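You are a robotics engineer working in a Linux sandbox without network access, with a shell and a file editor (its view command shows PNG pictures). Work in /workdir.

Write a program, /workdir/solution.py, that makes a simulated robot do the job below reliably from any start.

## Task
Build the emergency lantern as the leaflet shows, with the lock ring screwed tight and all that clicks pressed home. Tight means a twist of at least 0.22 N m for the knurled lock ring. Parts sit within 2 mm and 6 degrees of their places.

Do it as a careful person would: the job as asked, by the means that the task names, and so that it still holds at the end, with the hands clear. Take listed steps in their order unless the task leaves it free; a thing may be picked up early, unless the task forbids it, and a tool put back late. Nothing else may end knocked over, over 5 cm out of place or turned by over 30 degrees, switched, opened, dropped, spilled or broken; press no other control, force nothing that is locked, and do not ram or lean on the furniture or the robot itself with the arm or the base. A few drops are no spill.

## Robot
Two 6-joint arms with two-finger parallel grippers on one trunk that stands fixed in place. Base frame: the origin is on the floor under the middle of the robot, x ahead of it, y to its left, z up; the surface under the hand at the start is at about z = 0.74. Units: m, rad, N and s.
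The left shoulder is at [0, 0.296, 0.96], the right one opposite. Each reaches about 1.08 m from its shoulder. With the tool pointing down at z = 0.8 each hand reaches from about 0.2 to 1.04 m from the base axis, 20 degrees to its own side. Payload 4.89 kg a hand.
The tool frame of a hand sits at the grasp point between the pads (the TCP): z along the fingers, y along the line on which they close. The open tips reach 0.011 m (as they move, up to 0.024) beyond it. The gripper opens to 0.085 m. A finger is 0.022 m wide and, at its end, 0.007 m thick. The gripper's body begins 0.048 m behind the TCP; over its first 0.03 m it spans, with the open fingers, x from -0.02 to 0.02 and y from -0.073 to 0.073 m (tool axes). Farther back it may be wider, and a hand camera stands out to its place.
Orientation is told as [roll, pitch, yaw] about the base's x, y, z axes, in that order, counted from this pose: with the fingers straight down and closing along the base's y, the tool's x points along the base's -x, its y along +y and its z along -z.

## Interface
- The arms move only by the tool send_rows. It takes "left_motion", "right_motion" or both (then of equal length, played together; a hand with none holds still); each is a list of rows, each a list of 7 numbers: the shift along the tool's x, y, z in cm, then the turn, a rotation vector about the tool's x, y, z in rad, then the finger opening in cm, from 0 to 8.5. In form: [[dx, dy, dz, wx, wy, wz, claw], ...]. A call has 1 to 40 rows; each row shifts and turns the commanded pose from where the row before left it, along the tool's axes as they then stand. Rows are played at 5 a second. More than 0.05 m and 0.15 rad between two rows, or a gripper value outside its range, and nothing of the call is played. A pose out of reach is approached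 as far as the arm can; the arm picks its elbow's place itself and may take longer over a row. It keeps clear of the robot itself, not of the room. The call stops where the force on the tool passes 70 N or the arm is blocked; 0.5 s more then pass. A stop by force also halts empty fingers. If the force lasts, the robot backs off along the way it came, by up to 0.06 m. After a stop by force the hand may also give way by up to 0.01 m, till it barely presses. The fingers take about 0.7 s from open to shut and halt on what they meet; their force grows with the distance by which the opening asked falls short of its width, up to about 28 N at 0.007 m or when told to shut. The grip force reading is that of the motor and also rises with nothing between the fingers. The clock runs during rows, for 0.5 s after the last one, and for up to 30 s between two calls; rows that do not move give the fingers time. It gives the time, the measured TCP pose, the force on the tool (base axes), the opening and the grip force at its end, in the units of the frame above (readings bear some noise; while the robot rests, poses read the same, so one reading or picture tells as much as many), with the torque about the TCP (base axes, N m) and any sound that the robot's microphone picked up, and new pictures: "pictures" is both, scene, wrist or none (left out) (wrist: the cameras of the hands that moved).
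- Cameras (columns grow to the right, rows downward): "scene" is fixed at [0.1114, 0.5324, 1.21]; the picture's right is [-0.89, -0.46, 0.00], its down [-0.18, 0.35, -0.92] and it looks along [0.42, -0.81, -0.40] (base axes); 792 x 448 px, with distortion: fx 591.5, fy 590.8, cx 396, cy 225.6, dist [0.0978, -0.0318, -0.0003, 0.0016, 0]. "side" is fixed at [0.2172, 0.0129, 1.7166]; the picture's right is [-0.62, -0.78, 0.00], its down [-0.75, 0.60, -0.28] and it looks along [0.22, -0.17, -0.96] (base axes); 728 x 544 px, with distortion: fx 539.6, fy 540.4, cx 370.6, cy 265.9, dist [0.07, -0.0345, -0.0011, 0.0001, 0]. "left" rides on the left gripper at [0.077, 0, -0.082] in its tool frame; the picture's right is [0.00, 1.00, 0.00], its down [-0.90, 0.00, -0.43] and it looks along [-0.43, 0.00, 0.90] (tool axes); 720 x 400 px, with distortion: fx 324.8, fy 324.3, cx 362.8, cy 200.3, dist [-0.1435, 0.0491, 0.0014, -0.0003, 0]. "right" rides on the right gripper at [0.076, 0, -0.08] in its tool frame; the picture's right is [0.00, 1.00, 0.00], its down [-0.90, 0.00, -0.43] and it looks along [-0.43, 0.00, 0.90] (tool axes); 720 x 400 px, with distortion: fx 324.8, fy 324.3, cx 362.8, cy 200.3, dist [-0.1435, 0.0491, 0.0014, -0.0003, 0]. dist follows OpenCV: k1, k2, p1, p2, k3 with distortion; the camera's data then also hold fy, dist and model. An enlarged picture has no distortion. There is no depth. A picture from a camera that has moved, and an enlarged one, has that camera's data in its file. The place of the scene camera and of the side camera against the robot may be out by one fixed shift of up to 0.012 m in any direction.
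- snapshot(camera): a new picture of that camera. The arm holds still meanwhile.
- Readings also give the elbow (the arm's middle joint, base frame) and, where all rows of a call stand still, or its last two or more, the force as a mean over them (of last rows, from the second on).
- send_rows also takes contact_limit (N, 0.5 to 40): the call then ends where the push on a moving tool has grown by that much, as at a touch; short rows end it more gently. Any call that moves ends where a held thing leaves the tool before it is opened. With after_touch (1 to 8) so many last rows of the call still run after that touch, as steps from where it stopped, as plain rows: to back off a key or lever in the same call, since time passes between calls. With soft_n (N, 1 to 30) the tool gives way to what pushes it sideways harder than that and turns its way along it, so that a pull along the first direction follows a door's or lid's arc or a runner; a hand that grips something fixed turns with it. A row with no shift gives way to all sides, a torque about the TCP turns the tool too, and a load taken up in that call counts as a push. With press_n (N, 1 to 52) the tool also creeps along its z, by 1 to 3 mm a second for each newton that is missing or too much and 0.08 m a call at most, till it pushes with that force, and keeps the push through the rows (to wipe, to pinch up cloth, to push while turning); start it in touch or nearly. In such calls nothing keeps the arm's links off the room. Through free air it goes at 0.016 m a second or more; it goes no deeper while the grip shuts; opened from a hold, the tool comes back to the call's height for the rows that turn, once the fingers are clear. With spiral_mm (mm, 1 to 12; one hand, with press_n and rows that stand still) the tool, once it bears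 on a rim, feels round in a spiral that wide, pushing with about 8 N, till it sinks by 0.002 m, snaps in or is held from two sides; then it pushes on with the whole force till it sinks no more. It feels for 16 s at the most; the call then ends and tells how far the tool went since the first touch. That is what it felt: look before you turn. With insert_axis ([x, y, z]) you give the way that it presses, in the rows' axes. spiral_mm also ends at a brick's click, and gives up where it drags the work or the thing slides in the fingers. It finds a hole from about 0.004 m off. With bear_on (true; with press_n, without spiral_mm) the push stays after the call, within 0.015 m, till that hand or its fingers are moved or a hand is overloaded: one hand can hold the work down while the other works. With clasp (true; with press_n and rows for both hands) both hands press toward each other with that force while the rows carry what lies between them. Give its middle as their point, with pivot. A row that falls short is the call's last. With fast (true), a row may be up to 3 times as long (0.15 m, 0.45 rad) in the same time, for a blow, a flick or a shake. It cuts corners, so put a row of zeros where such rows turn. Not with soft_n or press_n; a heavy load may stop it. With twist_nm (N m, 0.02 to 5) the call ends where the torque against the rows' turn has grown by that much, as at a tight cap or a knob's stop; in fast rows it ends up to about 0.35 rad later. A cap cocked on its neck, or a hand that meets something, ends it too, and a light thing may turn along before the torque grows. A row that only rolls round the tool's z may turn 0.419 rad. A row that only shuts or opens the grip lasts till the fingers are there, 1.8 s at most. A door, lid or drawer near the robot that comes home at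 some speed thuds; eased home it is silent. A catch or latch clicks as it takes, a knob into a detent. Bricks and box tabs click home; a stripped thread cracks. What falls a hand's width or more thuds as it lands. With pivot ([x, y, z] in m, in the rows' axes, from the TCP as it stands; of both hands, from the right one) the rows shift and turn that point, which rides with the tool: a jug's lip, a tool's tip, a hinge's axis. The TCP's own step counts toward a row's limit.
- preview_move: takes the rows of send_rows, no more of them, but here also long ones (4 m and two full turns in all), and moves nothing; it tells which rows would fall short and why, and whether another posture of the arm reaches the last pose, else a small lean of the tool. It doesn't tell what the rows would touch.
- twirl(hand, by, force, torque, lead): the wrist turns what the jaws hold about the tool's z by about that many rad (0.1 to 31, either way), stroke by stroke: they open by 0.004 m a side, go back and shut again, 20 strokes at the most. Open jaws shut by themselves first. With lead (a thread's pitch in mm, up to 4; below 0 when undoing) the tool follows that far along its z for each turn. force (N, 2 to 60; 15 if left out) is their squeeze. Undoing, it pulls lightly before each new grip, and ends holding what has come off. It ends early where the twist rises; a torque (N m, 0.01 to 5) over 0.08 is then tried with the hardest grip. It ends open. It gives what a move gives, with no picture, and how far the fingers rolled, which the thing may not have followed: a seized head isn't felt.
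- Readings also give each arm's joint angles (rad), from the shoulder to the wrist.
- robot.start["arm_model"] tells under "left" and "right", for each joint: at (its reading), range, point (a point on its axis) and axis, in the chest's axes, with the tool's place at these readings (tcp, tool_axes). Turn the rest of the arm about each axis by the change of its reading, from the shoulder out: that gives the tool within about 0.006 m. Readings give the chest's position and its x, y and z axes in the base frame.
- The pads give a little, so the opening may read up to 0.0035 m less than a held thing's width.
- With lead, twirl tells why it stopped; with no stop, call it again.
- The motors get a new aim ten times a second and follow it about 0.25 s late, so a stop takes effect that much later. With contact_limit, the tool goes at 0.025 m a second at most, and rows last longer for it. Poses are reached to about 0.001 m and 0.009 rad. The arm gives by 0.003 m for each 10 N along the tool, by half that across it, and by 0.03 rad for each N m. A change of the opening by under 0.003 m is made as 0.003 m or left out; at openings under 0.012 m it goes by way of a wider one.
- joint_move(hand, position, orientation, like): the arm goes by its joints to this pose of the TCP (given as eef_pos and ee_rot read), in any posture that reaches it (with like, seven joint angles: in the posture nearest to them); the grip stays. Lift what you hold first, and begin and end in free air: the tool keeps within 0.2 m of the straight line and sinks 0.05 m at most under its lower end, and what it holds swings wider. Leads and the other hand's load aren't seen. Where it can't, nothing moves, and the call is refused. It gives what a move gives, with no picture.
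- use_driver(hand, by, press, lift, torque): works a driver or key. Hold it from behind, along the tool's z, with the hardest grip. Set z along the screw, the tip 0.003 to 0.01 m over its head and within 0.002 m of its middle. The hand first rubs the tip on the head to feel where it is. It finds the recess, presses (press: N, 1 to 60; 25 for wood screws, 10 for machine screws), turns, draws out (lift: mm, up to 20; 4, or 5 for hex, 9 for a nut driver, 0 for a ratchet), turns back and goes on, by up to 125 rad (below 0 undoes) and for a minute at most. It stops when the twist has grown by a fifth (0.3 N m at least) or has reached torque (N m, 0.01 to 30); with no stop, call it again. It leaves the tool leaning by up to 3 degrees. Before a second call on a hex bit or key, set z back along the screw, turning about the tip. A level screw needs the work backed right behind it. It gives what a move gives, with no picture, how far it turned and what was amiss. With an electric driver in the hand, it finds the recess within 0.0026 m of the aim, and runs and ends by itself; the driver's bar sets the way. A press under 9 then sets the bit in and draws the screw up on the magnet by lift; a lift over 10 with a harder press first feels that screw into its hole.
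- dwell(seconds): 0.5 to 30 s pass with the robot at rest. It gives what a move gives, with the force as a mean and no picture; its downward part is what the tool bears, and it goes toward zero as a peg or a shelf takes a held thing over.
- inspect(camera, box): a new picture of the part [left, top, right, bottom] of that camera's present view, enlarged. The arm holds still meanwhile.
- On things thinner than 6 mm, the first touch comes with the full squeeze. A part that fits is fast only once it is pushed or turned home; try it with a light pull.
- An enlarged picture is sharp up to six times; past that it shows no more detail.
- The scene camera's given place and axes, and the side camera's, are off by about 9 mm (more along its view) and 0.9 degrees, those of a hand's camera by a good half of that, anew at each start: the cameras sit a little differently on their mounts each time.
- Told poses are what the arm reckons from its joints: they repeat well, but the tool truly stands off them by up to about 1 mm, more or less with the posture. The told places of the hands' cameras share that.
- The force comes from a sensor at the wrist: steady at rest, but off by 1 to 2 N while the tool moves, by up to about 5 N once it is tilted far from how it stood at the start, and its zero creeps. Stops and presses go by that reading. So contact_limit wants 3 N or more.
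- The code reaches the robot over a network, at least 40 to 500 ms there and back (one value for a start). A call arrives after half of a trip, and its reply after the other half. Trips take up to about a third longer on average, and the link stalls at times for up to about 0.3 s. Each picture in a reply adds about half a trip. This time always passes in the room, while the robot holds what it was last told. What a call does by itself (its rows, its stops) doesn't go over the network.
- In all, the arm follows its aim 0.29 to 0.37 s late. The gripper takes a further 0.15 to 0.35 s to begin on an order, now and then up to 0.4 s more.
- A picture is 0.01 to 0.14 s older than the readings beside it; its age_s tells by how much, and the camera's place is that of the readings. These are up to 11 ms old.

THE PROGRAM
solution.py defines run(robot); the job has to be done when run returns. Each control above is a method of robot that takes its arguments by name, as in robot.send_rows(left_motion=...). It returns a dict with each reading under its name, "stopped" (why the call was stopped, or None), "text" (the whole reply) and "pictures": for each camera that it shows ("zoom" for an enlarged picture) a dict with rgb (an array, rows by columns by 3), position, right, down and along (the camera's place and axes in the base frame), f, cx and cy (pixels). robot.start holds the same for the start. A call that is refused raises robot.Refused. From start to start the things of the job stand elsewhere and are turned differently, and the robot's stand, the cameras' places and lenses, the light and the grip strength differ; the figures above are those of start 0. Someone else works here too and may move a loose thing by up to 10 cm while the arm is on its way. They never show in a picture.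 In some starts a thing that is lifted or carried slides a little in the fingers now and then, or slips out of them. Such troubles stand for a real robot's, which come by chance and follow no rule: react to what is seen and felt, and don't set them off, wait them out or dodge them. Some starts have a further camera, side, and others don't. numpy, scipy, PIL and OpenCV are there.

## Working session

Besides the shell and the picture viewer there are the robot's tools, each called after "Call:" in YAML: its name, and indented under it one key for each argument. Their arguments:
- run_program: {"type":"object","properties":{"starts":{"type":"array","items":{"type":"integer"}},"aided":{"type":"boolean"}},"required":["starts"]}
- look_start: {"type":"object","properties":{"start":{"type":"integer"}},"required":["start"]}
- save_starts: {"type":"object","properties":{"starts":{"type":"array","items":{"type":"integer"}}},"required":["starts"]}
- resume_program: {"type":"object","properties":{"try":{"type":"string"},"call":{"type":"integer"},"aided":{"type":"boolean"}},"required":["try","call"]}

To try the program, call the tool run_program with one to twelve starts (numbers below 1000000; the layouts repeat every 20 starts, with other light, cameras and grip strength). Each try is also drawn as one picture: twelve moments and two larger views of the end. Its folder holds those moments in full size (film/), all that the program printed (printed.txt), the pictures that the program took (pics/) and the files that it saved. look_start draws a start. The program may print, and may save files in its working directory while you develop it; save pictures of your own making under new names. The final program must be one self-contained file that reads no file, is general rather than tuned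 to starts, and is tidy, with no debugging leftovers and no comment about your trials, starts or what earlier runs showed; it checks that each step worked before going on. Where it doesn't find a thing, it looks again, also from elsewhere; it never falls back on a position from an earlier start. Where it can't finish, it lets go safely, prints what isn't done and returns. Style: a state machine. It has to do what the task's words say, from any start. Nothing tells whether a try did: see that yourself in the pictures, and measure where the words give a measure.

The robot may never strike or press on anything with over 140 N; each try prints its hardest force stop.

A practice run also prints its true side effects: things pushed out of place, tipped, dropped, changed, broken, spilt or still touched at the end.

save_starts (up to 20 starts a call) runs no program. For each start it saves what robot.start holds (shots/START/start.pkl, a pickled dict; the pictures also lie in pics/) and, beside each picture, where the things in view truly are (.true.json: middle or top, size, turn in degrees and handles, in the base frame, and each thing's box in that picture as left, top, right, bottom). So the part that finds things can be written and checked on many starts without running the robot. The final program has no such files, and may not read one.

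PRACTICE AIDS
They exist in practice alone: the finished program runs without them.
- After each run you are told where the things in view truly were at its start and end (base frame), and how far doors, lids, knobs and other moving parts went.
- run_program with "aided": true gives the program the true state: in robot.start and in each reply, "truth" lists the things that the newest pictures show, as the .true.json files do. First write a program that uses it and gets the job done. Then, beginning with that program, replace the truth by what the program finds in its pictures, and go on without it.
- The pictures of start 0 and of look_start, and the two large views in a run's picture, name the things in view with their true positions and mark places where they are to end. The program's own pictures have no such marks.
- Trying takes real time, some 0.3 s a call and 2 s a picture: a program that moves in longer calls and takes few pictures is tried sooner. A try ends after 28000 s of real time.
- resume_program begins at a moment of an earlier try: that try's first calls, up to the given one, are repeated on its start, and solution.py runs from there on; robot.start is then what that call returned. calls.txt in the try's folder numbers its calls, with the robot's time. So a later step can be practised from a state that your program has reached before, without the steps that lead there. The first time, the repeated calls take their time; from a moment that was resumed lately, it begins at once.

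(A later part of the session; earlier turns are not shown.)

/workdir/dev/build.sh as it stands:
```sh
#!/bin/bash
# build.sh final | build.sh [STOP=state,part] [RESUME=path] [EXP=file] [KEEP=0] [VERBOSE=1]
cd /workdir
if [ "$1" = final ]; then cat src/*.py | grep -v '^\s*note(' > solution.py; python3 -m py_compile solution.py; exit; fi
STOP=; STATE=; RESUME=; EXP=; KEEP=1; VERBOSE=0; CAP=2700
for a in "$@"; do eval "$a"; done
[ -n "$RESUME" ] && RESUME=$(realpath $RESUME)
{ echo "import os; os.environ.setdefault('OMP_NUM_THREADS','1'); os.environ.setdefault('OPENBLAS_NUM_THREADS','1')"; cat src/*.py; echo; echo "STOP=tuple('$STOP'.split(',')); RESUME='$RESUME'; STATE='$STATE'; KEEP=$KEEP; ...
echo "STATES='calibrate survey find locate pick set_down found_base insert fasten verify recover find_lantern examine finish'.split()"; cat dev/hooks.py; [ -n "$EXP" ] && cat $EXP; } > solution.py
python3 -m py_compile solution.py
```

```bash
cd /workdir; cat src/g_machine.py src/b_table.py
```

```text
# ---------------------------------------------------------------- the job

class Job:
    """The state machine. Each state is a method that returns the next state."""
    PATIENCE = 9  # how often a state may be entered for the sake of one part

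    def __init__(self, robot):
        self.shop = Handling(robot)
        self.bench = self.shop.bench
        self.part, self.plan, self.way, self.attempts = None, None, None, 0
        self.visits, self.trouble = Counter(), None

    def run(self, state):
        while state:
            self.visits[state.__name__, self.part] += 1
            if self.visits[state.__name__, self.part] > self.PATIENCE:
                state = self.finish
            try:
                state = state()
            except Trouble as trouble:
                print(f'{state.__name__}: {trouble}')
                self.trouble, state = trouble, self.recover

    def calibrate(self):
        for arm in (self.shop.left, self.shop.right):
            self.shop.calibrate(arm)
        return self.survey

    def survey(self):
        self.shop.find_boards()
        self.shop.survey()
        return self.choose

    def choose(self):
        self.part = next((part for name, part in PARTS.items() if name not in self.bench.built), None)
        if self.part is None:
            return self.finish
        return self.locate if self.part.name in self.bench.poses else self.find

    def find(self):
        self.shop.find(self.part)
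        return self.locate

    def locate(self):
        self.shop.locate(Planner(self.bench, self.shop.arms, self.part).plan().arm, self.part)
        return self.pick

    def pick(self):
        self.plan, self.attempts = Planner(self.bench, self.shop.arms, self.part).plan(), 0
        note('plan', self.plan)
        self.way = inverse(self.bench.seat(self.part)) @ self.plan.place
        self.shop.link.latched = False
        self.shop.pick(self.part, self.plan)
        return self.deliver

    def deliver(self):
        self.attempts += 1
        if self.attempts > 3:
            self.plan.place, self.plan.room, self.plan.purpose = self.plan.origin, self.plan.gap, 'shift'
        return self.insert if self.plan.purpose == 'fit' and self.part.host else self.set_down

    def set_down(self):
        self.shop.set_down(self.plan)
        return {'fit': self.found_base, 'regrip': self.locate, 'shift': self.find}[self.plan.purpose]

    def found_base(self):
        """The chassis stands where the lantern is to be built."""
        self.shop.locate(self.plan.arm, self.part)
        T = self.bench.poses[self.part.name]
        lean, yaw = lean_and_yaw(T[:3, :3])
        if norm(lean) > 0.05 or apart(T, self.plan.place)[0] > 0.02:
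            raise Trouble('the chassis does not stand in its place')
        self.bench.poses[self.part.name] = pose([*T[:2, 3], TABLE], turn(yaw * UP))
        self.bench.built.append(self.part.name)
        return self.choose

    def insert(self):
        self.shop.insert(self.plan, self.way)
        self.bench.built.append(self.part.name)
        return self.fasten

    def fasten(self):
        if self.part.press:
            self.shop.press(self.part)
        elif self.part.name == 'ring':
            self.shop.screw(self.part)
        return self.verify

    def verify(self):
        self.shop.verify(self.plan.arm, self.part)
        return self.choose

    def recover(self):
        """Gets the hands out of the way, and decides what to look for or to do again."""
        shop, bench, part = self.shop, self.bench, self.part
        if part is None:
            return self.calibrate
        missing = self.trouble.part if isinstance(self.trouble, Missing) else None
        for arm in shop.arms:
            if arm.part and (arm.slipped or arm.part is missing):
                shop.unload(arm)
            if not arm.part and not arm.opening:
                arm.set_opening(arm.width + 5 * MM)
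            if not Terrain(bench).passable(arm, arm.tool[None], 10, 0)[0]:
                shop.withdraw(arm)
        return self.find_lantern if missing not in (None, part) or part.name in bench.built else self.resume

    def find_lantern(self):
        self.shop.find_lantern()
        return self.resume

    def resume(self):
        if self.shop.holder:
            return self.deliver
        if self.part.name not in self.bench.built:
            return self.find
        return self.fasten if self.visits['fasten', self.part] < 2 else self.examine

    def examine(self):
        """A part that has failed its checks twice is taken out again, unless a closer look shows it in its seat."""
        part = self.part
        self.bench.built.remove(part.name)
        self.shop.locate(self.plan.arm, part)
        if not self.bench.seated(part, self.bench.poses[part.name]):
            return self.pick
        print(f'The {part.name} looks seated, but has not passed its checks.')
        self.bench.built.append(part.name)
        return self.choose

    def finish(self):
        """Lets go of whatever is still held, clears the hands away, and tells what is left undone."""
        shop = self.shop
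        try:
            if shop.holder:
                self.plan.place, self.plan.room, self.plan.purpose = self.plan.origin, self.plan.gap, 'shift'
                shop.set_down(self.plan)
            for arm in shop.arms if self.bench.boards else ():
                shop.park(arm)
        except Trouble as trouble:
            print(f'finish: {trouble}')
        undone = list(PARTS)[list(PARTS).index(self.part.name):] if self.part else [] if self.bench.built else list(PARTS)
        print('Not fitted: ' + ', '.join(undone) if undone else 'The lantern is built.')


def run(robot):
    job = Job(robot)
    job.run(job.calibrate)
# ---------------------------------------------------------------- parts

SIDES = {'bottom': (0, 0, -1), 'top': (0, 0, 1), 'front': (0, -1, 0), 'back': (0, 1, 0), 'left': (-1, 0, 0), 'right': (1, 0, 0)}
FLANKS = 'front', 'back', 'left', 'right'
QUARTER_TURNS = Rotation.create_group('O').as_matrix().round()
ROUND = 0
X, Y, Z = range(3)


def lying(side, yaw):
    return turn(yaw * UP) @ turn(swing(np.array(SIDES[side], float), -UP))


@dataclass(eq=False)
class Part:
    name: str
    shape: list
    host: str = None  # the part that its seat is measured from
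    seat: tuple = (0, 0, 0)
    entry: float = 0  # how far above its seat it can first touch the lantern
    zones: tuple = ()  # (axis, middle, size) of the blocks that the pads may close on
    ways: int = 1  # how many ways round it fits its seat
    rests: tuple = ('bottom',)  # the sides that it is likely to lie on
    stands: tuple = ('bottom',)  # the sides that it may be set down on
    press: tuple = None  # for a part that clicks: the height of the face to press on, and the opening that suits it
    loose: float = 0  # how far above its seat it may rest before it is pressed or screwed home

    def __post_init__(self):
        self.mesh, self.tone = Mesh(self.shape), self.shape[0][1]
        self.seat, self.entry, self.loose = pose(np.array(self.seat) * MM), self.entry * MM, self.loose * MM
        self.telling = 0 if self.tone in ('white', 'grey', None) else 0.6  # how far its tone tells it from the table
        self.body = Mesh([entry for entry in self.shape if entry[1]] or self.shape)
        self.size = np.ptp(self.body.points, axis=0)
        self.middle = self.size[2] / 2 * UP
        hull = ConvexHull(self.body.points)
        self.hull, self.planes = self.body.points[hull.vertices] - self.middle, hull.equations
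        count = self.ways or 24
        self.symmetries = np.array([spin(2 * np.pi * k / count) for k in range(count)])
        turns = []
        for R in QUARTER_TURNS:
            if abs(abs(R) @ self.size - self.size).max() < 4.5 * MM and not any(self.same_way(R, other) for other in turns):
                turns.append(R)
        self.lookalikes = [pose(self.middle, R) @ pose(-self.middle) for R in turns]

    def same_way(self, A, B, limit=0.2):
        """Whether two rotations leave the part the same way round."""
        x, _, z = (A[:3, :3] * B[:3, :3]).sum(0)
        return min(z, {ROUND: 1, 1: x, 2: abs(x)}[self.ways]) > np.cos(limit)

    def alike(self, A, B):
        near = norm(apply(A, self.middle) - apply(B, self.middle)) < 3 * MM
        return near and any(self.same_way(A, B @ alike) for alike in self.lookalikes)

    def overlaps(self, T, things):
        """Whether one of the things, other than a stand, reaches well into the part."""
        for mesh, other in (thing for thing in things if thing[0] not in STANDS):
            cores = [mesh.middle] * (4 if mesh.radius < 0.045 else 0)
            points = apply(inverse(T) @ other, np.vstack([mesh.cloud(), *cores]))
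            points = points[norm(points - self.middle) < self.mesh.radius]
            if ((points @ self.planes[:, :3].T + self.planes[:, 3]).max(1) < -3.5 * MM).sum() > 3:
                return True
        return False

    def height_lying(self, R):
        """How high its middle is over what it lies on."""
        return -((self.mesh.points - self.middle) @ R[2]).min()

    def placed(self, spot, R):
        return pose(spot + self.height_lying(R) * UP, R) @ pose(-self.middle)

    def rest_of(self, T):
        return max(SIDES, key=lambda side: -T[2, :3] @ SIDES[side])

    def level(self, T):
        """T's rotation with the lean taken out."""
        return turn(swing(T[:3, :3] @ SIDES[self.rest_of(T)], -UP)) @ T[:3, :3]

    @lru_cache(None)
    def level_turns(self, rests):
        """Rotations that cover the ways in which the part may lie on these sides, save those that look alike."""
        same = [T[:3, :3] for T in self.lookalikes if abs(T[:3, :3]) @ self.size @ self.size > 0.995 * self.size @ self.size]
        count = int(np.clip(self.mesh.radius / (1.5 * MM), 12, 36))
        turns = []
        for R in (lying(side, yaw) for side in rests for yaw in np.arange(2 * count) * np.pi / count):
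            if not any(self.same_way(R @ alike, other, 0.02) for alike in same for other in turns):
                turns.append(R)
        return turns

    @cached_property
    def grips(self):
        """All ways to hold the part: the tool's poses in its frame, the widths held, and how poor each hold is."""
        found = []
        for axis, middle, size in self.zones:
            middle, size = np.array(middle) * MM, np.array(size) * MM
            width, face = size[axis], np.where(np.arange(3) == axis, 0, size)
            face = (np.mgrid[:16, :16].reshape(2, -1).T / 16 - 15 / 32) @ np.delete(np.diag(face), axis, 0)
            for degrees in range(0, 360, 15):
                y = np.eye(3)[axis]
                z = turn(np.radians(degrees) * y) @ -np.eye(3)[X if axis == Z else Z]
                R = np.column_stack([np.cross(y, z), y, z])
                (u, _, v), cloud = (face @ R).T, (self.mesh.cloud(1.5 * MM) - middle) @ R
                beside = abs(cloud[:, 1]) - width / 2
                shares = [0] if self.ways == ROUND else [0, -0.5, 0.5] if degrees % 90 == 0 else np.linspace(-0.9, 0.9, 9)
                for aside in np.array(shares) * (u.max() + 4 * MM):
                    off = abs(cloud[:, 0] - aside)
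                    lanes = ((off < 12 * MM) & (beside > 0.3 * MM) & (beside < 20 * MM), -0.8 * MM), \
                        ((off < 21 * MM) & (beside > 0.3 * MM), 36 * MM), (off < 45 * MM, 52 * MM)
                    deepest = min(v.max() + 3 * MM, *(cloud[lane, 2].min(initial=1) + room for lane, room in lanes))
                    for depth in np.arange(deepest, v.min() + 3 * MM, -max(1.3 * MM, np.ptp(v) / 16)):
                        touched = face[(abs(u - aside) < 10.5 * MM) & (v < depth - 0.3 * MM) & (v > depth - 36 * MM)]
                        if len(touched) / 256 * size.prod() / width > 20 * MM ** 2:
                            spread = np.sqrt(touched.var(0).sum())
                            lever = norm((middle + touched.mean(0) - self.middle)[:2])
                            cost = (3 * MM / spread) ** 2 + lever / 0.06 + abs(aside) / 0.05
                            G = pose(middle + R @ [aside, 0, depth - tip_of(width)], R)
                            found += [(G @ spin(half), width, cost) for half in (0, np.pi)[:1 + (self.ways == 1)]]
        return [np.array(column) for column in zip(*found)]

    def pinches(self, T):
        """Like grips, but across any corners of the part as it lies at T: enough to shift it, though not to fit it."""
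        found = []
        for yaw, lean in product(np.radians(range(0, 360, 10)), np.radians(np.arange(-45, 46, 7.5))):
            R = T[:3, :3].T @ turn(yaw * UP) @ turn([0, lean, 0]) @ TOOL_DOWN
            across, (u, y, v) = (self.mesh.points - self.middle) @ R[:, 1], ((self.body.cloud() - self.middle) @ R).T
            width = 2 * MM * np.ceil(np.ptp(across) / (2 * MM) - 0.2)
            for aside in (0, -4 * MM, 4 * MM):
                touch = max(v[(abs(u - aside) < 9.5 * MM) & (side > side.max() - 2.5 * MM)].min(initial=1) for side in (y, -y))
                for depth in np.arange(2.5, 14, 1.2) * MM if width < 0.078 and touch < 1 else ():
                    tcp = R @ [aside, (across.min() + across.max()) / 2, touch + depth - tip_of(width)]
                    found.append((pose(self.middle + tcp, R), width, (6 * MM / depth) ** 2 + abs(aside) / 0.01))
        return [np.array(column) for column in zip(*found)]


def round_zone(radius, bottom, top):
    return (Y, (0, 0, (bottom + top) / 2), (6, 2 * radius, top - bottom)),


def block_zones(middle, size):
    return (X, middle, size), (Y, middle, size)


PANEL = dict(entry=30, zones=block_zones((0, 0, 16), (31, 7.2, 32)), rests=('bottom', 'front', 'back'))
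BOARD = Part('board', [(box(270, 230, 0, 6), 'wood')], ways=2)
PARTS = {part.name: part for part in (
    Part('chassis', chassis_shape(), zones=((Y, (-26.1, 11, 18), (57.4, 25.4, 9.8)), *block_zones((36.1, 7, 21.5), (34.9, 30.8, 16.8)))),
    Part('battery', battery_shape(), 'chassis', (-26.1, 11, 13.1), 10, block_zones((0, 0, 17.9), (51.8, 19.7, 35.8)), stands=tuple(SIDES)),
    Part('card', card_shape(), 'chassis', (-26.1, -8, 13), 18, ((Y, (0, 0, 21), (50, 1.6, 42)),), stands=()),
    Part('relay', relay_shape(), 'chassis', (36.1, 7, 25), 17, block_zones((0, 0, 13), (27.8, 23.7, 26)), 2, FLANKS + ('bottom',), FLANKS, (26, 0), 6),
    Part('shell', shell_shape(), 'chassis', (0, 0, 7.5), 48, ((Y, (0, 0, 28.9), (32, 58, 57.8)),), stands=('bottom', 'top', 'back'), press=(57.8, 48), loose=1.5),
    Part('rocker', rocker_shape(), 'shell', (-30.15, -27.55, 26), **PANEL),
    Part('jack', jack_shape(), 'shell', (30.15, -27.55, 26), **PANEL),
    Part('deck', deck_shape(), 'shell', (0, 0, 57.8), 5,
         ((Y, (0, 0, 4), (110, 58, 7.9)), *block_zones((-43.35, 0, 17.6), (13.8, 34.2, 19.2))), press=(16.6, 36), loose=1.5),
    Part('diode', diode_shape(), 'deck', (0, 0, 8), 9, round_zone(17.1, 0, 18), ROUND),
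    Part('reflector', reflector_shape(), 'deck', (0, 0, 26), 8, round_zone(18.05, 0, 18), ROUND),
    Part('dome', dome_shape(), 'deck', (0, 0, 15), 30, round_zone(21.4, 2.5, 46), ROUND),
    Part('ring', ring_shape(), 'deck', (0, 0, 8.2), 61, round_zone(29, 0, 12), ROUND, loose=4.5),
    Part('fuse', fuse_shape(), 'deck', (-43.35, 0, 22.2), 18, (*block_zones((0, 0, 10.7), (8.6, 29.1, 21.4)), (Z, (0, 0, 4.25), (4, 21, 34.3))), 2,
         ('left', 'right', 'bottom'), ('left', 'right'), (21.4, 0), 6),
    Part('knob', knob_shape(), 'deck', (42.25, 0, 10.5), 9, round_zone(8.95, 0, 14), ROUND, press=(15, 0), loose=2),
    Part('handle', handle_shape(), 'deck', (0, 0, 8.1), 10, ((Y, (0, 0, 90.7), (67.3, 13.7, 11.6)), (X, (61.2, 0, 55), (7.6, 11.4, 60))), 2,
         stands=('front',), press=(97.3, 0), loose=2),
)}
EASIEST_FIRST = 'deck shell handle chassis battery card dome ring knob fuse diode relay rocker jack reflector'.split()
LAMP_PARTS = 'deck handle dome ring knob fuse diode reflector'.split()

# The grey stands on the right and on the left board.
STANDS = (Mesh([(solid, None) for solid in (box(35, 15.5, 6, 20, -108, -70), box(18, 14, 6, 16, 120, -61.4), box(18, 14, 6, 16, 120, 61.4))]),
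          Mesh([(solid, None) for solid in (box(30, 33, 6, 19.5, -95, -72.5), box(9, 7, 6, 20, -13, -19.5), box(9, 7, 6, 20, -13, -70.5),
                                            *(socket((14.5, 39), (9.5, 34), 6, 10, 6, -95, y, 0.1) for y in (65, -5.5)))]))
```

```bash
cd /workdir; dev/build.sh CAP=5400; tail -5 solution.py | cut -c1-150; free -m; df -h /workdir | tail -1; du -sh runs
```

```text
    if not hasattr(job,'visits'):
        job.visits,job.trouble=Counter(),None
        for a in job.shop.arms: a.span=0
    if 'experiment' in globals(): return experiment(job)
    job.run(getattr(job,STATE or name))
               total        used        free      shared  buff/cache   available
Mem:            3984         377        3519          13         321        3607
Swap:              0           0           0
/dev/vda        252G  3.2G   78G   4% /
1.7G	runs
```

Call:
run_program:
  starts: [4,23,26,28,31,32,33,34]
  aided: true

```text
start 4: the program ran to its end; ended at 1557 s after 711 calls; force stops 0; side effects: none; picture: runs/026_start4/film.png
truly, at the start (base frame, m): lantern chassis middle [0.654, -0.235, 0.755], turned 13.0 degrees; blue battery block middle [0.698, 0.087, 0.764], turned 146.0 degrees; red driver card middle [0.59, -0.06, 0.767], turned -91.0 degrees; rocker switch panel middle [0.509, 0.05, 0.762], turned -91.0 degrees; charging jack panel middle [0.634, 0.09, 0.762], turned -113.0 degrees; finned diode block middle [0.46, -0.533, 0.756], turned 13.0 degrees; lamp reflector middle [0.57, -0.377, 0.755], turned -90.0 degrees; white diffuser dome middle [0.511, -0.454, 0.773], turned 15.0 degrees; lantern relay middle [0.478, -0.133, 0.758], turned -4.0 degrees; slotted lantern shell middle [0.696, -0.064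, 0.775], turned 32.0 degrees; lantern deck middle [0.66, -0.457, 0.762], turned -90.0 degrees; knurled lock ring middle [0.584, -0.56, 0.752], turned -95.0 degrees; orange dimmer knob middle [0.723, -0.567, 0.753], turned 105.0 degrees; yellow lantern fuse middle [0.489, -0.581, 0.746], turned -74.0 degrees; lantern handle middle [0.725, -0.457, 0.794], turned -90.0 degrees; lantern lamp parts board middle [0.605, -0.457, 0.75], turned -90.0 degrees
truly, at the end (base frame, m): lantern chassis middle [0.535, -0.226, 0.755], turned 0.0 degrees; blue battery block middle [0.509, -0.215, 0.771], turned 0.0 degrees; red driver card middle [0.508, -0.237, 0.774], turned 0.0 degrees; rocker switch panel middle [0.504, -0.253, 0.79], turned 0.0 degrees; charging jack panel middle [0.565, -0.252, 0.79], turned 0.0 degrees; finned diode block middle [0.535, -0.226, 0.827], turned 28.0 degrees; lamp reflector middle [0.535, -0.227, 0.841], turned -77.0 degrees; white diffuser dome middle [0.535, -0.227, 0.848], turned 41.0 degrees; lantern relay middle [0.571, -0.219, 0.773], turned 0.0 degrees; slotted lantern shell middle [0.535, -0.226, 0.777], turned 0.0 degrees; lantern deck middle [0.535, -0.226, 0.817], turned 0.0 degrees; knurled lock ring middle [0.535, -0.226, 0.821], turned -82.0 degrees; orange dimmer knob middle [0.577, -0.226, 0.824], turned -20.0 degrees; yellow lantern fuse middle [0.492, -0.226, 0.832], turned 180.0 degrees; lantern handle middle [0.535, -0.226, 0.863], turned 0.0 degrees
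The lantern is built.

start 23: the program ran to its end; ended at 1345 s after 594 calls; force stops 0; side effects: none; picture: runs/026_start23/film.png
truly, at the start (base frame, m): lantern chassis middle [0.546, -0.246, 0.755], turned -95.0 degrees; blue battery block middle [0.445, -0.02, 0.764], turned -96.0 degrees; red driver card middle [0.492, -0.068, 0.767], turned -90.0 degrees; rocker switch panel middle [0.434, 0.078, 0.762], turned 108.0 degrees; charging jack panel middle [0.547, -0.057, 0.762], turned 170.0 degrees; finned diode block middle [0.363, -0.38, 0.757], turned -90.0 degrees; lamp reflector middle [0.47, -0.377, 0.755], turned -90.0 degrees; white diffuser dome middle [0.483, -0.447, 0.773], turned -176.0 degrees; lantern relay middle [0.367, -0.142, 0.757], turned -70.0 degrees; slotted lantern shell middle [0.617, -0.08, 0.775], turned -83.0 degrees; lantern deck middle [0.56, -0.457, 0.762], turned -90.0 degrees; knurled lock ring middle [0.516, -0.595, 0.75], turned 169.0 degrees; orange dimmer knob middle [0.44, -0.52, 0.753], turned 85.0 degrees; yellow lantern fuse middle [0.427, -0.449, 0.75], turned -158.0 degrees; lantern handle middle [0.625, -0.457, 0.794], turned -90.0 degrees; lantern body parts board middle [0.505, -0.023, 0.75], turned -90.0 degrees
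truly, at the end (base frame, m): lantern chassis middle [0.435, -0.23, 0.755], turned 0.0 degrees; blue battery block middle [0.409, -0.219, 0.771], turned 0.0 degrees; red driver card middle [0.409, -0.241, 0.774], turned 0.0 degrees; rocker switch panel middle [0.404, -0.257, 0.79], turned 0.0 degrees; charging jack panel middle [0.465, -0.256, 0.79], turned 0.0 degrees; finned diode block middle [0.585, -0.24, 0.754], turned 66.0 degrees; lamp reflector middle [0.47, -0.377, 0.755], turned -90.0 degrees; white diffuser dome middle [0.483, -0.447, 0.773], turned -176.0 degrees; lantern relay middle [0.471, -0.223, 0.773], turned 0.0 degrees; slotted lantern shell middle [0.435, -0.23, 0.777], turned 0.0 degrees; lantern deck middle [0.435, -0.23, 0.817], turned 0.0 degrees; knurled lock ring middle [0.516, -0.595, 0.75], turned 169.0 degrees; orange dimmer knob middle [0.44, -0.52, 0.753], turned 85.0 degrees; yellow lantern fuse middle [0.427, -0.449, 0.75], turned -155.0 degrees; lantern handle middle [0.625, -0.457, 0.794], turned -90.0 degrees; lantern lamp parts board middle [0.505, -0.457, 0.75], turned -90.0 degrees
insert: the diode is not where it was
locate: no grip takes the diode to its seat
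Not fitted: diode, reflector, dome, ring, fuse, knob, handle

start 26: the program ran to its end; ended at 1437 s after 677 calls; force stops 0; side effects: none; picture: runs/026_start26/film.png
truly, at the start (base frame, m): lantern chassis middle [0.738, -0.155, 0.755], turned -23.0 degrees; blue battery block middle [0.695, 0.132, 0.764], turned -90.0 degrees; red driver card middle [0.692, 0.032, 0.767], turned -90.0 degrees; rocker switch panel middle [0.644, 0.164, 0.762], turned 115.0 degrees; charging jack panel middle [0.611, 0.072, 0.762], turned -90.0 degrees; finned diode block middle [0.561, -0.254, 0.756], turned -28.0 degrees; lamp reflector middle [0.812, -0.248, 0.755], turned 77.0 degrees; white diffuser dome middle [0.67, -0.349, 0.773], turned -90.0 degrees; lantern relay middle [0.696, 0.207, 0.754], turned -7.0 degrees; slotted lantern shell middle [0.785, 0.124, 0.775], turned -76.0 degrees; lantern deck middle [0.76, -0.357, 0.762], turned -90.0 degrees; knurled lock ring middle [0.739, -0.494, 0.75], turned -176.0 degrees; orange dimmer knob middle [0.627, -0.481, 0.747], turned 55.0 degrees; yellow lantern fuse middle [0.683, -0.443, 0.75], turned -145.0 degrees; lantern handle middle [0.825, -0.357, 0.794], turned -90.0 degrees; lantern body parts board middle [0.705, 0.077, 0.75], turned -90.0 degrees
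truly, at the end (base frame, m): lantern chassis middle [0.635, -0.131, 0.755], turned -2.0 degrees; blue battery block middle [0.609, -0.12, 0.771], turned -2.0 degrees; red driver card middle [0.608, -0.141, 0.774], turned -2.0 degrees; rocker switch panel middle [0.603, -0.157, 0.79], turned -2.0 degrees; charging jack panel middle [0.663, -0.158, 0.79], turned -2.0 degrees; finned diode block middle [0.634, -0.131, 0.827], turned -10.0 degrees; lamp reflector middle [0.634, -0.131, 0.841], turned 125.0 degrees; white diffuser dome middle [0.634, -0.131, 0.848], turned -75.0 degrees; lantern relay middle [0.671, -0.125, 0.773], turned -2.0 degrees; slotted lantern shell middle [0.635, -0.131, 0.777], turned -2.0 degrees; lantern deck middle [0.635, -0.131, 0.817], turned -2.0 degrees; knurled lock ring middle [0.635, -0.131, 0.821], turned -87.0 degrees; orange dimmer knob middle [0.677, -0.132, 0.824], turned 133.0 degrees; yellow lantern fuse middle [0.592, -0.129, 0.832], turned 178.0 degrees; lantern handle middle [0.635, -0.131, 0.863], turned -2.0 degrees
pick: the battery is not where it was
The lantern is built.

start 28: the program ran to its end; ended at 1462 s after 704 calls; force stops 0; side effects: none; picture: runs/026_start28/film.png
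truly, at the start (base frame, m): lantern chassis middle [0.666, -0.144, 0.755], turned -85.0 degrees; blue battery block middle [0.648, 0.16, 0.764], turned 71.0 degrees; red driver card middle [0.642, 0.032, 0.767], turned -90.0 degrees; rocker switch panel middle [0.594, 0.126, 0.762], turned 15.0 degrees; charging jack panel middle [0.695, 0.18, 0.762], turned 56.0 degrees; finned diode block middle [0.531, -0.296, 0.759], turned -169.0 degrees; lamp reflector middle [0.62, -0.277, 0.755], turned -90.0 degrees; white diffuser dome middle [0.644, -0.338, 0.773], turned -89.0 degrees; lantern relay middle [0.512, -0.032, 0.756], turned -127.0 degrees; slotted lantern shell middle [0.729, 0.043, 0.775], turned 113.0 degrees; lantern deck middle [0.71, -0.357, 0.762], turned -90.0 degrees; knurled lock ring middle [0.641, -0.492, 0.75], turned -162.0 degrees; orange dimmer knob middle [0.609, -0.396, 0.753], turned 8.0 degrees; yellow lantern fuse middle [0.733, -0.463, 0.75], turned -67.0 degrees; lantern handle middle [0.775, -0.357, 0.794], turned -90.0 degrees; lantern lamp parts board middle [0.655, -0.357, 0.75], turned -90.0 degrees
truly, at the end (base frame, m): lantern chassis middle [0.583, -0.132, 0.755], turned 0.0 degrees; blue battery block middle [0.557, -0.122, 0.771], turned 0.0 degrees; red driver card middle [0.557, -0.143, 0.774], turned 0.0 degrees; rocker switch panel middle [0.554, -0.159, 0.79], turned 1.0 degrees; charging jack panel middle [0.614, -0.158, 0.79], turned 1.0 degrees; finned diode block middle [0.583, -0.133, 0.827], turned -158.0 degrees; lamp reflector middle [0.583, -0.133, 0.841], turned -49.0 degrees; white diffuser dome middle [0.583, -0.133, 0.848], turned -74.0 degrees; lantern relay middle [0.619, -0.125, 0.773], turned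 -180.0 degrees; slotted lantern shell middle [0.583, -0.132, 0.777], turned 1.0 degrees; lantern deck middle [0.583, -0.132, 0.817], turned 1.0 degrees; knurled lock ring middle [0.583, -0.132, 0.821], turned -61.0 degrees; orange dimmer knob middle [0.625, -0.131, 0.824], turned 21.0 degrees; yellow lantern fuse middle [0.54, -0.133, 0.832], turned -179.0 degrees; lantern handle middle [0.583, -0.132, 0.863], turned 1.0 degrees
insert: the battery is not where it was
The lantern is built.

start 31: the program ran to its end; ended at 1637 s after 794 calls; force stops 0; side effects: none; picture: runs/026_start31/film.png
truly, at the start (base frame, m): lantern chassis middle [0.655, -0.166, 0.755], turned -7.0 degrees; blue battery block middle [0.668, 0.134, 0.764], turned 22.0 degrees; red driver card middle [0.592, -0.018, 0.767], turned -90.0 degrees; rocker switch panel middle [0.54, 0.078, 0.762], turned 141.0 degrees; charging jack panel middle [0.6, 0.157, 0.749], turned 126.0 degrees; finned diode block middle [0.489, -0.294, 0.759], turned 6.0 degrees; lamp reflector middle [0.57, -0.327, 0.755], turned -90.0 degrees; white diffuser dome middle [0.582, -0.397, 0.773], turned 38.0 degrees; lantern relay middle [0.511, -0.098, 0.757], turned 19.0 degrees; slotted lantern shell middle [0.691, -0.029, 0.775], turned -24.0 degrees; lantern deck middle [0.66, -0.407, 0.762], turned -90.0 degrees; knurled lock ring middle [0.509, -0.537, 0.75], turned 108.0 degrees; orange dimmer knob middle [0.515, -0.44, 0.753], turned -141.0 degrees; yellow lantern fuse middle [0.584, -0.542, 0.744], turned 14.0 degrees; lantern handle middle [0.725, -0.407, 0.794], turned -90.0 degrees; lantern body parts board middle [0.605, 0.027, 0.75], turned -90.0 degrees
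truly, at the end (base frame, m): lantern chassis middle [0.533, -0.18, 0.755], turned 1.0 degrees; blue battery block middle [0.507, -0.17, 0.771], turned 1.0 degrees; red driver card middle [0.507, -0.191, 0.774], turned 1.0 degrees; rocker switch panel middle [0.504, -0.208, 0.79], turned 1.0 degrees; charging jack panel middle [0.564, -0.205, 0.792], turned -179.0 degrees; finned diode block middle [0.489, -0.294, 0.759], turned 6.0 degrees; lamp reflector middle [0.57, -0.327, 0.755], turned -90.0 degrees; white diffuser dome middle [0.582, -0.397, 0.773], turned 38.0 degrees; lantern relay middle [0.569, -0.172, 0.773], turned 1.0 degrees; slotted lantern shell middle [0.533, -0.18, 0.777], turned 1.0 degrees; lantern deck middle [0.533, -0.179, 0.819], turned 1.0 degrees; knurled lock ring middle [0.509, -0.537, 0.75], turned 108.0 degrees; orange dimmer knob middle [0.515, -0.44, 0.753], turned -141.0 degrees; yellow lantern fuse middle [0.584, -0.542, 0.744], turned 14.0 degrees; lantern handle middle [0.725, -0.407, 0.794], turned -90.0 degrees
pick: the card is not where it was
set_down: the jack is not where it was
insert: the jack does not go into its seat
fasten: the deck does not click home
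fasten: stopped in row 3 (right hand): the held thing left the tool; the commanded pose is now the measured one
examine: the deck is not where it was
find: the deck is nowhere to be seen
find: the deck is nowhere to be seen
find: the deck is nowhere to be seen
find: the deck is nowhere to be seen
find: the deck is nowhere to be seen
find: the deck is nowhere to be seen
find: the deck is nowhere to be seen
Not fitted: deck, diode, reflector, dome, ring, fuse, knob, handle

start 32: the program ran to its end; ended at 1550 s after 678 calls; force stops 0; side effects: none; picture: runs/026_start32/film.png
truly, at the start (base frame, m): lantern chassis middle [0.808, -0.14, 0.755], turned -98.0 degrees; blue battery block middle [0.861, 0.027, 0.764], turned -129.0 degrees; red driver card middle [0.792, 0.032, 0.767], turned -90.0 degrees; rocker switch panel middle [0.741, 0.186, 0.762], turned -53.0 degrees; charging jack panel middle [0.798, 0.138, 0.762], turned 141.0 degrees; finned diode block middle [0.707, -0.257, 0.759], turned 13.0 degrees; lamp reflector middle [0.77, -0.277, 0.755], turned -90.0 degrees; white diffuser dome middle [0.77, -0.349, 0.773], turned -90.0 degrees; lantern relay middle [0.689, -0.031, 0.758], turned 72.0 degrees; slotted lantern shell middle [0.894, 0.145, 0.775], turned -73.0 degrees; lantern deck middle [0.86, -0.357, 0.762], turned -90.0 degrees; knurled lock ring middle [0.806, -0.475, 0.752], turned 176.0 degrees; orange dimmer knob middle [0.697, -0.357, 0.753], turned -90.0 degrees; yellow lantern fuse middle [0.87, -0.473, 0.75], turned -84.0 degrees; lantern handle middle [0.925, -0.357, 0.794], turned -90.0 degrees; lantern lamp parts board middle [0.805, -0.357, 0.75], turned -90.0 degrees
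truly, at the end (base frame, m): lantern chassis middle [0.736, -0.13, 0.755], turned 0.0 degrees; blue battery block middle [0.71, -0.119, 0.771], turned 0.0 degrees; red driver card middle [0.71, -0.141, 0.774], turned 0.0 degrees; rocker switch panel middle [0.705, -0.157, 0.79], turned 0.0 degrees; charging jack panel middle [0.766, -0.156, 0.79], turned 0.0 degrees; finned diode block middle [0.736, -0.13, 0.827], turned 24.0 degrees; lamp reflector middle [0.736, -0.13, 0.841], turned -116.0 degrees; white diffuser dome middle [0.736, -0.13, 0.848], turned -76.0 degrees; lantern relay middle [0.772, -0.123, 0.773], turned 180.0 degrees; slotted lantern shell middle [0.736, -0.13, 0.777], turned 0.0 degrees; lantern deck middle [0.736, -0.13, 0.817], turned 0.0 degrees; knurled lock ring middle [0.736, -0.13, 0.821], turned -97.0 degrees; orange dimmer knob middle [0.778, -0.13, 0.824], turned -88.0 degrees; yellow lantern fuse middle [0.693, -0.13, 0.832], turned -180.0 degrees; lantern handle middle [0.736, -0.13, 0.863], turned 0.0 degrees
The lantern is built.

start 33: the program ran to its end; ended at 1373 s after 668 calls; force stops 0; side effects: none; picture: runs/026_start33/film.png
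truly, at the start (base frame, m): lantern chassis middle [0.611, -0.144, 0.755], turned -76.0 degrees; blue battery block middle [0.627, 0.171, 0.764], turned 170.0 degrees; red driver card middle [0.542, 0.032, 0.767], turned -90.0 degrees; rocker switch panel middle [0.501, 0.106, 0.762], turned -122.0 degrees; charging jack panel middle [0.593, 0.064, 0.762], turned 15.0 degrees; finned diode block middle [0.445, -0.257, 0.759], turned 79.0 degrees; lamp reflector middle [0.52, -0.277, 0.755], turned -90.0 degrees; white diffuser dome middle [0.52, -0.349, 0.773], turned -90.0 degrees; lantern relay middle [0.419, 0.184, 0.758], turned 32.0 degrees; slotted lantern shell middle [0.656, 0.0, 0.775], turned 174.0 degrees; lantern deck middle [0.61, -0.357, 0.762], turned -90.0 degrees; knurled lock ring middle [0.492, -0.473, 0.752], turned 157.0 degrees; orange dimmer knob middle [0.492, -0.41, 0.753], turned 2.0 degrees; yellow lantern fuse middle [0.649, -0.486, 0.747], turned -123.0 degrees; lantern handle middle [0.675, -0.357, 0.794], turned -90.0 degrees; lantern lamp parts board middle [0.555, -0.357, 0.75], turned -90.0 degrees
truly, at the end (base frame, m): lantern chassis middle [0.486, -0.13, 0.755], turned -1.0 degrees; blue battery block middle [0.46, -0.118, 0.771], turned -1.0 degrees; red driver card middle [0.46, -0.14, 0.774], turned -1.0 degrees; rocker switch panel middle [0.456, -0.156, 0.79], turned -1.0 degrees; charging jack panel middle [0.515, -0.156, 0.79], turned -1.0 degrees; finned diode block middle [0.486, -0.129, 0.827], turned 93.0 degrees; lamp reflector middle [0.485, -0.129, 0.841], turned -96.0 degrees; white diffuser dome middle [0.486, -0.129, 0.848], turned -68.0 degrees; lantern relay middle [0.522, -0.124, 0.773], turned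 -1.0 degrees; slotted lantern shell middle [0.486, -0.13, 0.777], turned -1.0 degrees; lantern deck middle [0.486, -0.13, 0.817], turned -1.0 degrees; knurled lock ring middle [0.486, -0.13, 0.821], turned -109.0 degrees; orange dimmer knob middle [0.528, -0.13, 0.824], turned 11.0 degrees; yellow lantern fuse middle [0.443, -0.129, 0.832], turned 179.0 degrees; lantern handle middle [0.486, -0.13, 0.863], turned -1.0 degrees
The lantern is built.

start 34: the program ran to its end; ended at 1814 s after 870 calls; force stops 0; side effects: none; picture: runs/026_start34/film.png
truly, at the start (base frame, m): lantern chassis middle [0.608, -0.249, 0.755], turned 92.0 degrees; blue battery block middle [0.561, 0.096, 0.763], turned 129.0 degrees; red driver card middle [0.542, -0.07, 0.767], turned -89.0 degrees; rocker switch panel middle [0.473, 0.11, 0.748], turned 25.0 degrees; charging jack panel middle [0.559, -0.016, 0.762], turned -28.0 degrees; finned diode block middle [0.457, -0.386, 0.759], turned -95.0 degrees; lamp reflector middle [0.474, -0.332, 0.753], turned 167.0 degrees; white diffuser dome middle [0.539, -0.427, 0.773], turned 173.0 degrees; lantern relay middle [0.484, -0.129, 0.758], turned 158.0 degrees; slotted lantern shell middle [0.683, -0.087, 0.773], turned 86.0 degrees; lantern deck middle [0.614, -0.469, 0.762], turned -95.0 degrees; knurled lock ring middle [0.522, -0.56, 0.752], turned -109.0 degrees; orange dimmer knob middle [0.45, -0.489, 0.753], turned 63.0 degrees; yellow lantern fuse middle [0.446, -0.525, 0.764], turned -95.0 degrees; lantern handle middle [0.679, -0.474, 0.794], turned -95.0 degrees; lantern body parts board middle [0.554, -0.025, 0.75], turned -89.0 degrees
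truly, at the end (base frame, m): lantern chassis middle [0.487, -0.252, 0.755], turned 13.0 degrees; blue battery block middle [0.459, -0.247, 0.771], turned 13.0 degrees; red driver card middle [0.464, -0.268, 0.774], turned 13.0 degrees; rocker switch panel middle [0.464, -0.285, 0.79], turned 13.0 degrees; charging jack panel middle [0.522, -0.271, 0.79], turned 13.0 degrees; finned diode block middle [0.487, -0.252, 0.827], turned -18.0 degrees; lamp reflector middle [0.488, -0.252, 0.841], turned 86.0 degrees; white diffuser dome middle [0.487, -0.252, 0.848], turned -138.0 degrees; lantern relay middle [0.52, -0.237, 0.773], turned 13.0 degrees; slotted lantern shell middle [0.487, -0.252, 0.777], turned 13.0 degrees; lantern deck middle [0.487, -0.252, 0.817], turned 13.0 degrees; knurled lock ring middle [0.487, -0.252, 0.821], turned -58.0 degrees; orange dimmer knob middle [0.528, -0.242, 0.824], turned 136.0 degrees; yellow lantern fuse middle [0.445, -0.261, 0.832], turned 13.0 degrees; lantern handle middle [0.487, -0.252, 0.863], turned 13.0 degrees
set_down: the rocker is not where it was
locate: the rocker is not where it was
locate: the rocker is not where it was
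pick: the deck is not where it was
verify: the deck is not where it was
verify: the deck is not where it was
The lantern is built.
```

```bash
cd /workdir; for s in 23 31; do echo "#### $s"; python3 dev/summ.py runs/026_start$s | cut -c1-220 | head -70; done; grep -h rss runs/026_start34/log.txt | tail -1
```

```text
#### 23
##### runs/026_start23 [593] == finish diode clock 1338 real 1636 cpu 165 rss 339
32 chassis: L0.74 L:fit L0.72
59 battery: L0.80 L:fit 5N:0.2 10N:0.1 S0.85
91 card: L0.89 L:fit(t15/15) 5N:0.3 10N:0.3 S0.26
123 relay: L0.75 R:regrip(t2/15) L0.81 R:fit(t45/45) 5N:9.1 10N:4.9 4N:6.1 SNAP 22N:1.3 4N:1.1 S0.62 free0.77[0.0, -0.4, 1.3, -0.7, 0.2, -0.4]
186 shell: L0.89 L:fit 5N:1.7 10N:1.6 4N:1.4 SNAP 22N:0.0 4N:0.4 S0.84
227 rocker: L0.88 R:fit 5N:0.6 10N:0.6 S0.66
259 jack: L0.79 L:fit 5N:27.9 10N:0.5 S0.59
291 deck: L0.80 R:fit 5N:1.8 10N:1.7 4N:2.1 SNAP 22N:0.8 4N:0.8 S0.69 free0.84[0.0, 0.4, 1.3, -0.2, -0.2, 0.0]
334 diode: L0.61 R:regrip(t13/30) L0.64 R:fit
    ! 372 stopped in row 4 (right hand): the held thing left the tool; the commanded pose is now the measured one
  diode+
    ! 372 insert: the diode is not where it was
  diode+ FIND L0.54 L:shift FIND L0.53 L:shift FIND L0.52 L:shift HERR[0.0, 0.0, 1.0]152/146 HERR[0.0, 0.0, 0.0]152/146 FIND
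    ! 479 locate: no grip takes the diode to its seat
  diode+ FIND L0.42 L:shift HERR[-1.0, 1.0, 0.0]165/146 HERR[-1.0, 1.0, 0.0]165/146 FIND L0.53 L:shift FIND L0.52 L:shift FIND
    ! 594 Not fitted: diode, reflector, dome, ring, fuse, knob, handle
  diode+
#### 31
##### runs/026_start31 [793] == finish deck clock 1629 real 2064 cpu 215 rss 358
32 chassis: L0.65 R:fit L0.66
60 battery: L0.73 R:fit 5N:0.4 10N:0.4 S0.83
93 card: L0.92 L:fit(t15/15)
    ! 108 stopped in row 9 (left hand): the held thing left the tool; the commanded pose is now the measured one
  card+
    ! 108 pick: the card is not where it was
  card+ FIND L0.91 L:fit(t15/15) 5N:0.1 10N:0.1 S0.87
153 relay: L0.71 L:regrip(t16/0) L0.80 L:fit(t45/45) 5N:8.6 10N:5.0 4N:5.4 22N:4.5 4N:4.7 SNAP soft22:0.6 4N:1.0 S0.62 free0.77[0.1, -0.4, 1.1, -0.3, -0.1, 0.4]
217 shell: L0.86 L:fit 5N:2.2 10N:2.2 4N:1.6 SNAP 22N:1.0 4N:0.5 S0.85
258 rocker: L0.83 R:fit 5N:0.5 10N:0.5 S0.75
290 jack: L0.59 R:shift FIND L0.66 L:regrip(t30/60)
    ! 337 stopped in row 30 (left hand): the held thing left the tool; the commanded pose is now the measured one
  jack+
    ! 337 set_down: the jack is not where it was
  jack+ FIND L0.70 L:fit HERR[0.0, 0.0, 1.0]1/179 HERR[0.0, 0.0, 1.0]0/180 HERR[0.0, 0.0, 0.0]0/180 5N:32.8 10N:32.8 SPIRAL 10N:2.7
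    ! 373 insert: the jack does not go into its seat
  jack+ HERR[0.0, 0.0, 1.0]0/180 HERR[0.0, 1.0, 0.0]0/180 5N:2.5 10N:2.5 SPIRAL 10N:2.2 refit-shell[-0.9, 0.3, 1.9] S0.46
392 deck: L0.73 R:fit 5N:1.9 10N:1.8 4N:2.9 22N:2.6 4N:2.7 22N:2.5 4N:3.1 26N:2.8 4N:2.7 28N:2.9 4N:3.0 34N:2.8 4N:2.9 36N:2.8 4N:3.0
    ! 448 fasten: the deck does not click home
  deck+ FIND_LANTERN o0.45 4N:0.7 22N:0.2 4N:0.9 22N:0.4 4N:0.7 26N:1.1 4N:1.0 28N:0.5
    ! 494 stopped in row 3 (right hand): the held thing left the tool; the commanded pose is now the measured one
  deck+
    ! 494 fasten: stopped in row 3 (right hand): the held thing left the tool; the commanded pose is now the measured one
  deck+ FIND_LANTERN o0.45 L0.14 ERR[0.0, -7.0, 0.0]
    ! 528 examine: the deck is not where it was
  deck+ FIND
    ! 565 find: the deck is nowhere to be seen
  deck+ FIND
    ! 603 find: the deck is nowhere to be seen
  deck+ FIND
    ! 641 find: the deck is nowhere to be seen
  deck+ FIND
    ! 679 find: the deck is nowhere to be seen
  deck+ FIND
    ! 717 find: the deck is nowhere to be seen
  deck+ FIND
    ! 755 find: the deck is nowhere to be seen
  deck+ FIND
    ! 793 find: the deck is nowhere to be seen
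  deck+
    ! 794 Not fitted: deck, diode, reflector, dome, ring, fuse, knob, handle
[869] == finish  clock 1807 real 2467 cpu 166 rss 305
```

```bash
cd /workdir; awk -F'[][]' '$2>=334 && $2<=520' runs/026_start23/log.txt | cut -c1-200 | head -90; ls runs/026_start23 | grep diode | head -40
```

```text
[334] refit shell 0.40 moved [-0.7 -0.3 -1.3 0 0 -0.2] terr [0 -1 -1] tilt 0/0 yaw -0/0.0
[334] outline 0.91
[334] seated deck 0.69 moved [0 0.4 1.3 -0.2 -0.2 0] terr [0 0 3] tilt 0/0 yaw -0/0.0
[334] outline 0.78
[334] free deck 0.84 moved [0 0.4 1.3 -0.2 -0.2 0] terr [0 0 3] tilt 0/0 yaw -0/0.0
[334] == locate diode clock 743 real 936 cpu 75 rss 338
[341] locate diode 0.61  terr [0 0 0] tilt 17/18 yaw -175/-90.0
[341] == pick diode clock 767 real 961 cpu 77 rss 338
[341] plan right regrip cost 5.9 w 34 gap 7/7 tilt 13/30 grip [-10.8   0.   27.7]
[343] refit diode 0.81 moved [0.6 0.3 0 0 0 0] terr [0 1 0] tilt 17/18 yaw -175/-90.0
[343] outline 0.94
[345] reach off [-0.2 0.2 -0.3] [0.1 0 0] F [0 0 0] w 48.0 
[346] closed off [-0.3 0.2 -0.1] [0.1 0 0] F [0 0 1] w 34.0 
[347] taken diode 0.00  terr [0 -1 1] tilt 17/17 yaw -175/-90.0
[350] imprint 0.76 0.76 0.0px [0. 0. 0.] 0.0
[350] grip diode 0.85 moved [-0.4 -0.1 -0.1 0 0.1 0] terr [1 0 1] tilt 17/17 yaw -175/-90.0
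[350] held diode 0.00  terr [1 0 1] tilt 17/17 yaw -175/-90.0
[350] == set_down diode clock 785 real 985 cpu 79 rss 338
[352] imprint 0.53 0.53 0.4px [0.  0.  0.1] 0.0
[352] held diode 0.00  terr [1 0 0] tilt 0/0 yaw -165/-80.0
[354] down off [-0.7 -0.4 1.0] [0 -0.2 -0.2] F [1 0 2] w 34.0 TOUCH
[356] == locate diode clock 800 real 1002 cpu 80 rss 338
[362] locate diode 0.64  terr [0 0 0] tilt 0/0 yaw -163/-80.0
[362] == pick diode clock 813 real 1019 cpu 82 rss 338
[362] plan right fit cost 1.6 w 34 gap 7/7 tilt 0/0 grip [-0.   0.  34.7]
[364] refit diode 0.64 moved [0.2 -0.1 0 0 0 0] terr [0 0 0] tilt 0/0 yaw -163/-80.0
[364] outline 0.76
[366] reach off [0.3 -0.2 -0.1] [-0.2 0.1 0.3] F [0 0 0] w 48.4 
[367] closed off [0.3 -0.2 0.1] [-0.2 0.1 0.3] F [0 1 1] w 33.6 
[368] taken diode 0.00  terr [0 0 1] tilt 0/0 yaw -162/-80.0
[371] imprint 0.82 0.82 0.0px [0. 0. 0.] 0.0
[371] grip diode 0.81 moved [-0.2 0 -0.1 0 -0.2 0] terr [0 0 1] tilt 0/0 yaw -162/-80.0
[371] held diode 0.00  terr [0 0 1] tilt 0/0 yaw -162/-80.0
[371] == insert diode clock 833 real 1045 cpu 84 rss 338
[371] shown [ 47 119  54 126  48 103  44  93 125  98  74  53 143]
[372]    >> stopped in row 4 (right hand): the held thing left the tool; the commanded pose is now the measured one
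[372] PRINT insert: the diode is not where it was
[372] == recover diode clock 836 real 1049 cpu 84 rss 338
[374] == find diode clock 840 real 1053 cpu 84 rss 338
[383] find diode 0.59  terr [-1 2 -1] tilt 176/147 yaw 0/64.0
[383] == locate diode clock 850 real 1073 cpu 91 rss 338
[390] locate diode 0.54  terr [0 -1 0] tilt 149/147 yaw 171/64.0
[390] == pick diode clock 881 real 1106 cpu 96 rss 339
[390] plan left shift cost 0.2 w 38 gap 7/7 tilt 0/0 grip [-3.6 -6.8 -1.4]
[392] refit diode 0.71 moved [0 -0.3 0 0 0 0.8] terr [0 -1 0] tilt 149/147 yaw 172/64.0
[392] outline 0.71
[394] reach off [0.4 0.3 -0.3] [-0.1 -0.2 -0.1] F [0 -1 0] w 52.4 
[395] closed off [0.4 0.3 -0.1] [-0.1 -0.3 -0.1] F [0 -1 2] w 37.6 
[396] taken diode 0.00  terr [0 0 0] tilt 149/147 yaw 171/64.0
[399] imprint 0.65 0.65 0.0px [0. 0. 0.] 0.0
[399] held diode 0.00  terr [0 0 0] tilt 149/147 yaw 171/64.0
[399] == set_down diode clock 901 real 1131 cpu 98 rss 339
[401] imprint 0.32 0.34 3.0px [-0.6  0.   0. ] 2.8
[401] held diode 0.00  terr [0 -1 0] tilt 149/149 yaw 171/66.0
[403] down off [0.2 0.1 0.3] [0.1 -0.1 -0.1] F [0 -1 1] w 37.2 TOUCH
[405] == find diode clock 915 real 1147 cpu 100 rss 339
[415] find diode 0.60  terr [0 -1 -1] tilt 149/146 yaw 3/65.0
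[415] == locate diode clock 931 real 1172 cpu 104 rss 339
[422] locate diode 0.53  terr [0 0 0] tilt 148/146 yaw -173/65.0
[422] == pick diode clock 957 real 1205 cpu 108 rss 339
[422] plan left shift cost 0.2 w 38 gap 7/7 tilt 0/0 grip [-2.  -8.2 -1.9]
[424] refit diode 0.72 moved [0 -0.4 0 0 0 0.9] terr [0 -1 0] tilt 148/146 yaw -172/65.0
[424] outline 0.72
[426] reach off [0.1 0.3 -0.3] [-0.2 0 0.1] F [0 -1 0] w 51.2 
[427] closed off [0.1 0.3 -0.1] [-0.2 0 0.1] F [0 -1 -0] w 36.8 
[428] taken diode 0.00  terr [0 0 0] tilt 147/147 yaw -173/65.0
[431] imprint 0.64 0.64 0.0px [0. 0. 0.] 0.0
[431] held diode 0.00  terr [0 0 1] tilt 147/147 yaw -173/66.0
[431] == set_down diode clock 978 real 1231 cpu 110 rss 339
[433] imprint 0.66 0.66 0.0px [0. 0. 0.] 0.0
[433] held diode 0.00  terr [0 0 0] tilt 147/147 yaw -173/66.0
[435] down off [-0.3 0.2 0.2] [-0.1 0.1 0.1] F [1 -1 0] w 36.8 TOUCH
[437] == find diode clock 991 real 1244 cpu 111 rss 339
[447] find diode 0.61  terr [0 -1 -1] tilt 149/146 yaw 0/66.0
[447] == locate diode clock 1007 real 1263 cpu 114 rss 339
[454] locate diode 0.52  terr [0 0 0] tilt 152/146 yaw -175/66.0
[454] == pick diode clock 1031 real 1288 cpu 117 rss 339
[454] plan left shift cost 0.2 w 38 gap 7/7 tilt 0/0 grip [-2.1 -6.9 -2.1]
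[456] refit diode 0.68 moved [0.1 0 0 0 0 -0.1] terr [0 0 0] tilt 152/146 yaw -175/66.0
[456] outline 0.73
[458] reach off [0.3 -0.1 -0.2] [-0.1 -0.1 0.2] F [1 -1 -0] w 51.2 
[459] closed off [0.4 -0.1 0.1] [-0.1 -0.1 0.2] F [1 -1 -1] w 36.8 
[460] taken diode 0.00  terr [0 0 0] tilt 152/146 yaw -175/66.0
[463] imprint 0.68 0.68 0.0px [0. 0. 0.] 0.0
[463] held diode 0.00  terr [0 0 1] tilt 152/146 yaw -175/66.0
[463] == set_down diode clock 1052 real 1307 cpu 119 rss 339
[465] imprint 0.69 0.69 0.0px [0. 0. 0.] 0.0
[465] held diode 0.00  terr [0 0 0] tilt 152/146 yaw -176/65.0
[467] down off [-0.1 0.4 0.5] [0.1 0.1 -0.3] F [1 -1 0] w 36.8 TOUCH
[469] == find diode clock 1065 real 1321 cpu 120 rss 339
v0341_locate_diode.pkl
v0343_refit_diode.pkl
v0347_taken_diode.pkl
v0350_grip_diode.pkl
v0352_held_diode.pkl
v0362_locate_diode.pkl
v0364_refit_diode.pkl
v0368_taken_diode.pkl
v0371_grip_diode.pkl
v0383_find_diode.pkl
v0390_locate_diode.pkl
v0392_refit_diode.pkl
v0396_taken_diode.pkl
v0399_held_diode.pkl
v0401_held_diode.pkl
v0415_find_diode.pkl
v0422_locate_diode.pkl
v0424_refit_diode.pkl
v0428_taken_diode.pkl
v0431_held_diode.pkl
v0433_held_diode.pkl
v0447_find_diode.pkl
v0454_locate_diode.pkl
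v0456_refit_diode.pkl
v0460_taken_diode.pkl
v0463_held_diode.pkl
v0465_held_diode.pkl
v0479_find_diode.pkl
v0488_find_diode.pkl
v0497_find_diode.pkl
v0504_locate_diode.pkl
v0506_refit_diode.pkl
v0510_taken_diode.pkl
v0513_held_diode.pkl
v0515_held_diode.pkl
v0529_find_diode.pkl
v0536_locate_diode.pkl
v0538_refit_diode.pkl
v0542_taken_diode.pkl
v0545_held_diode.pkl
```

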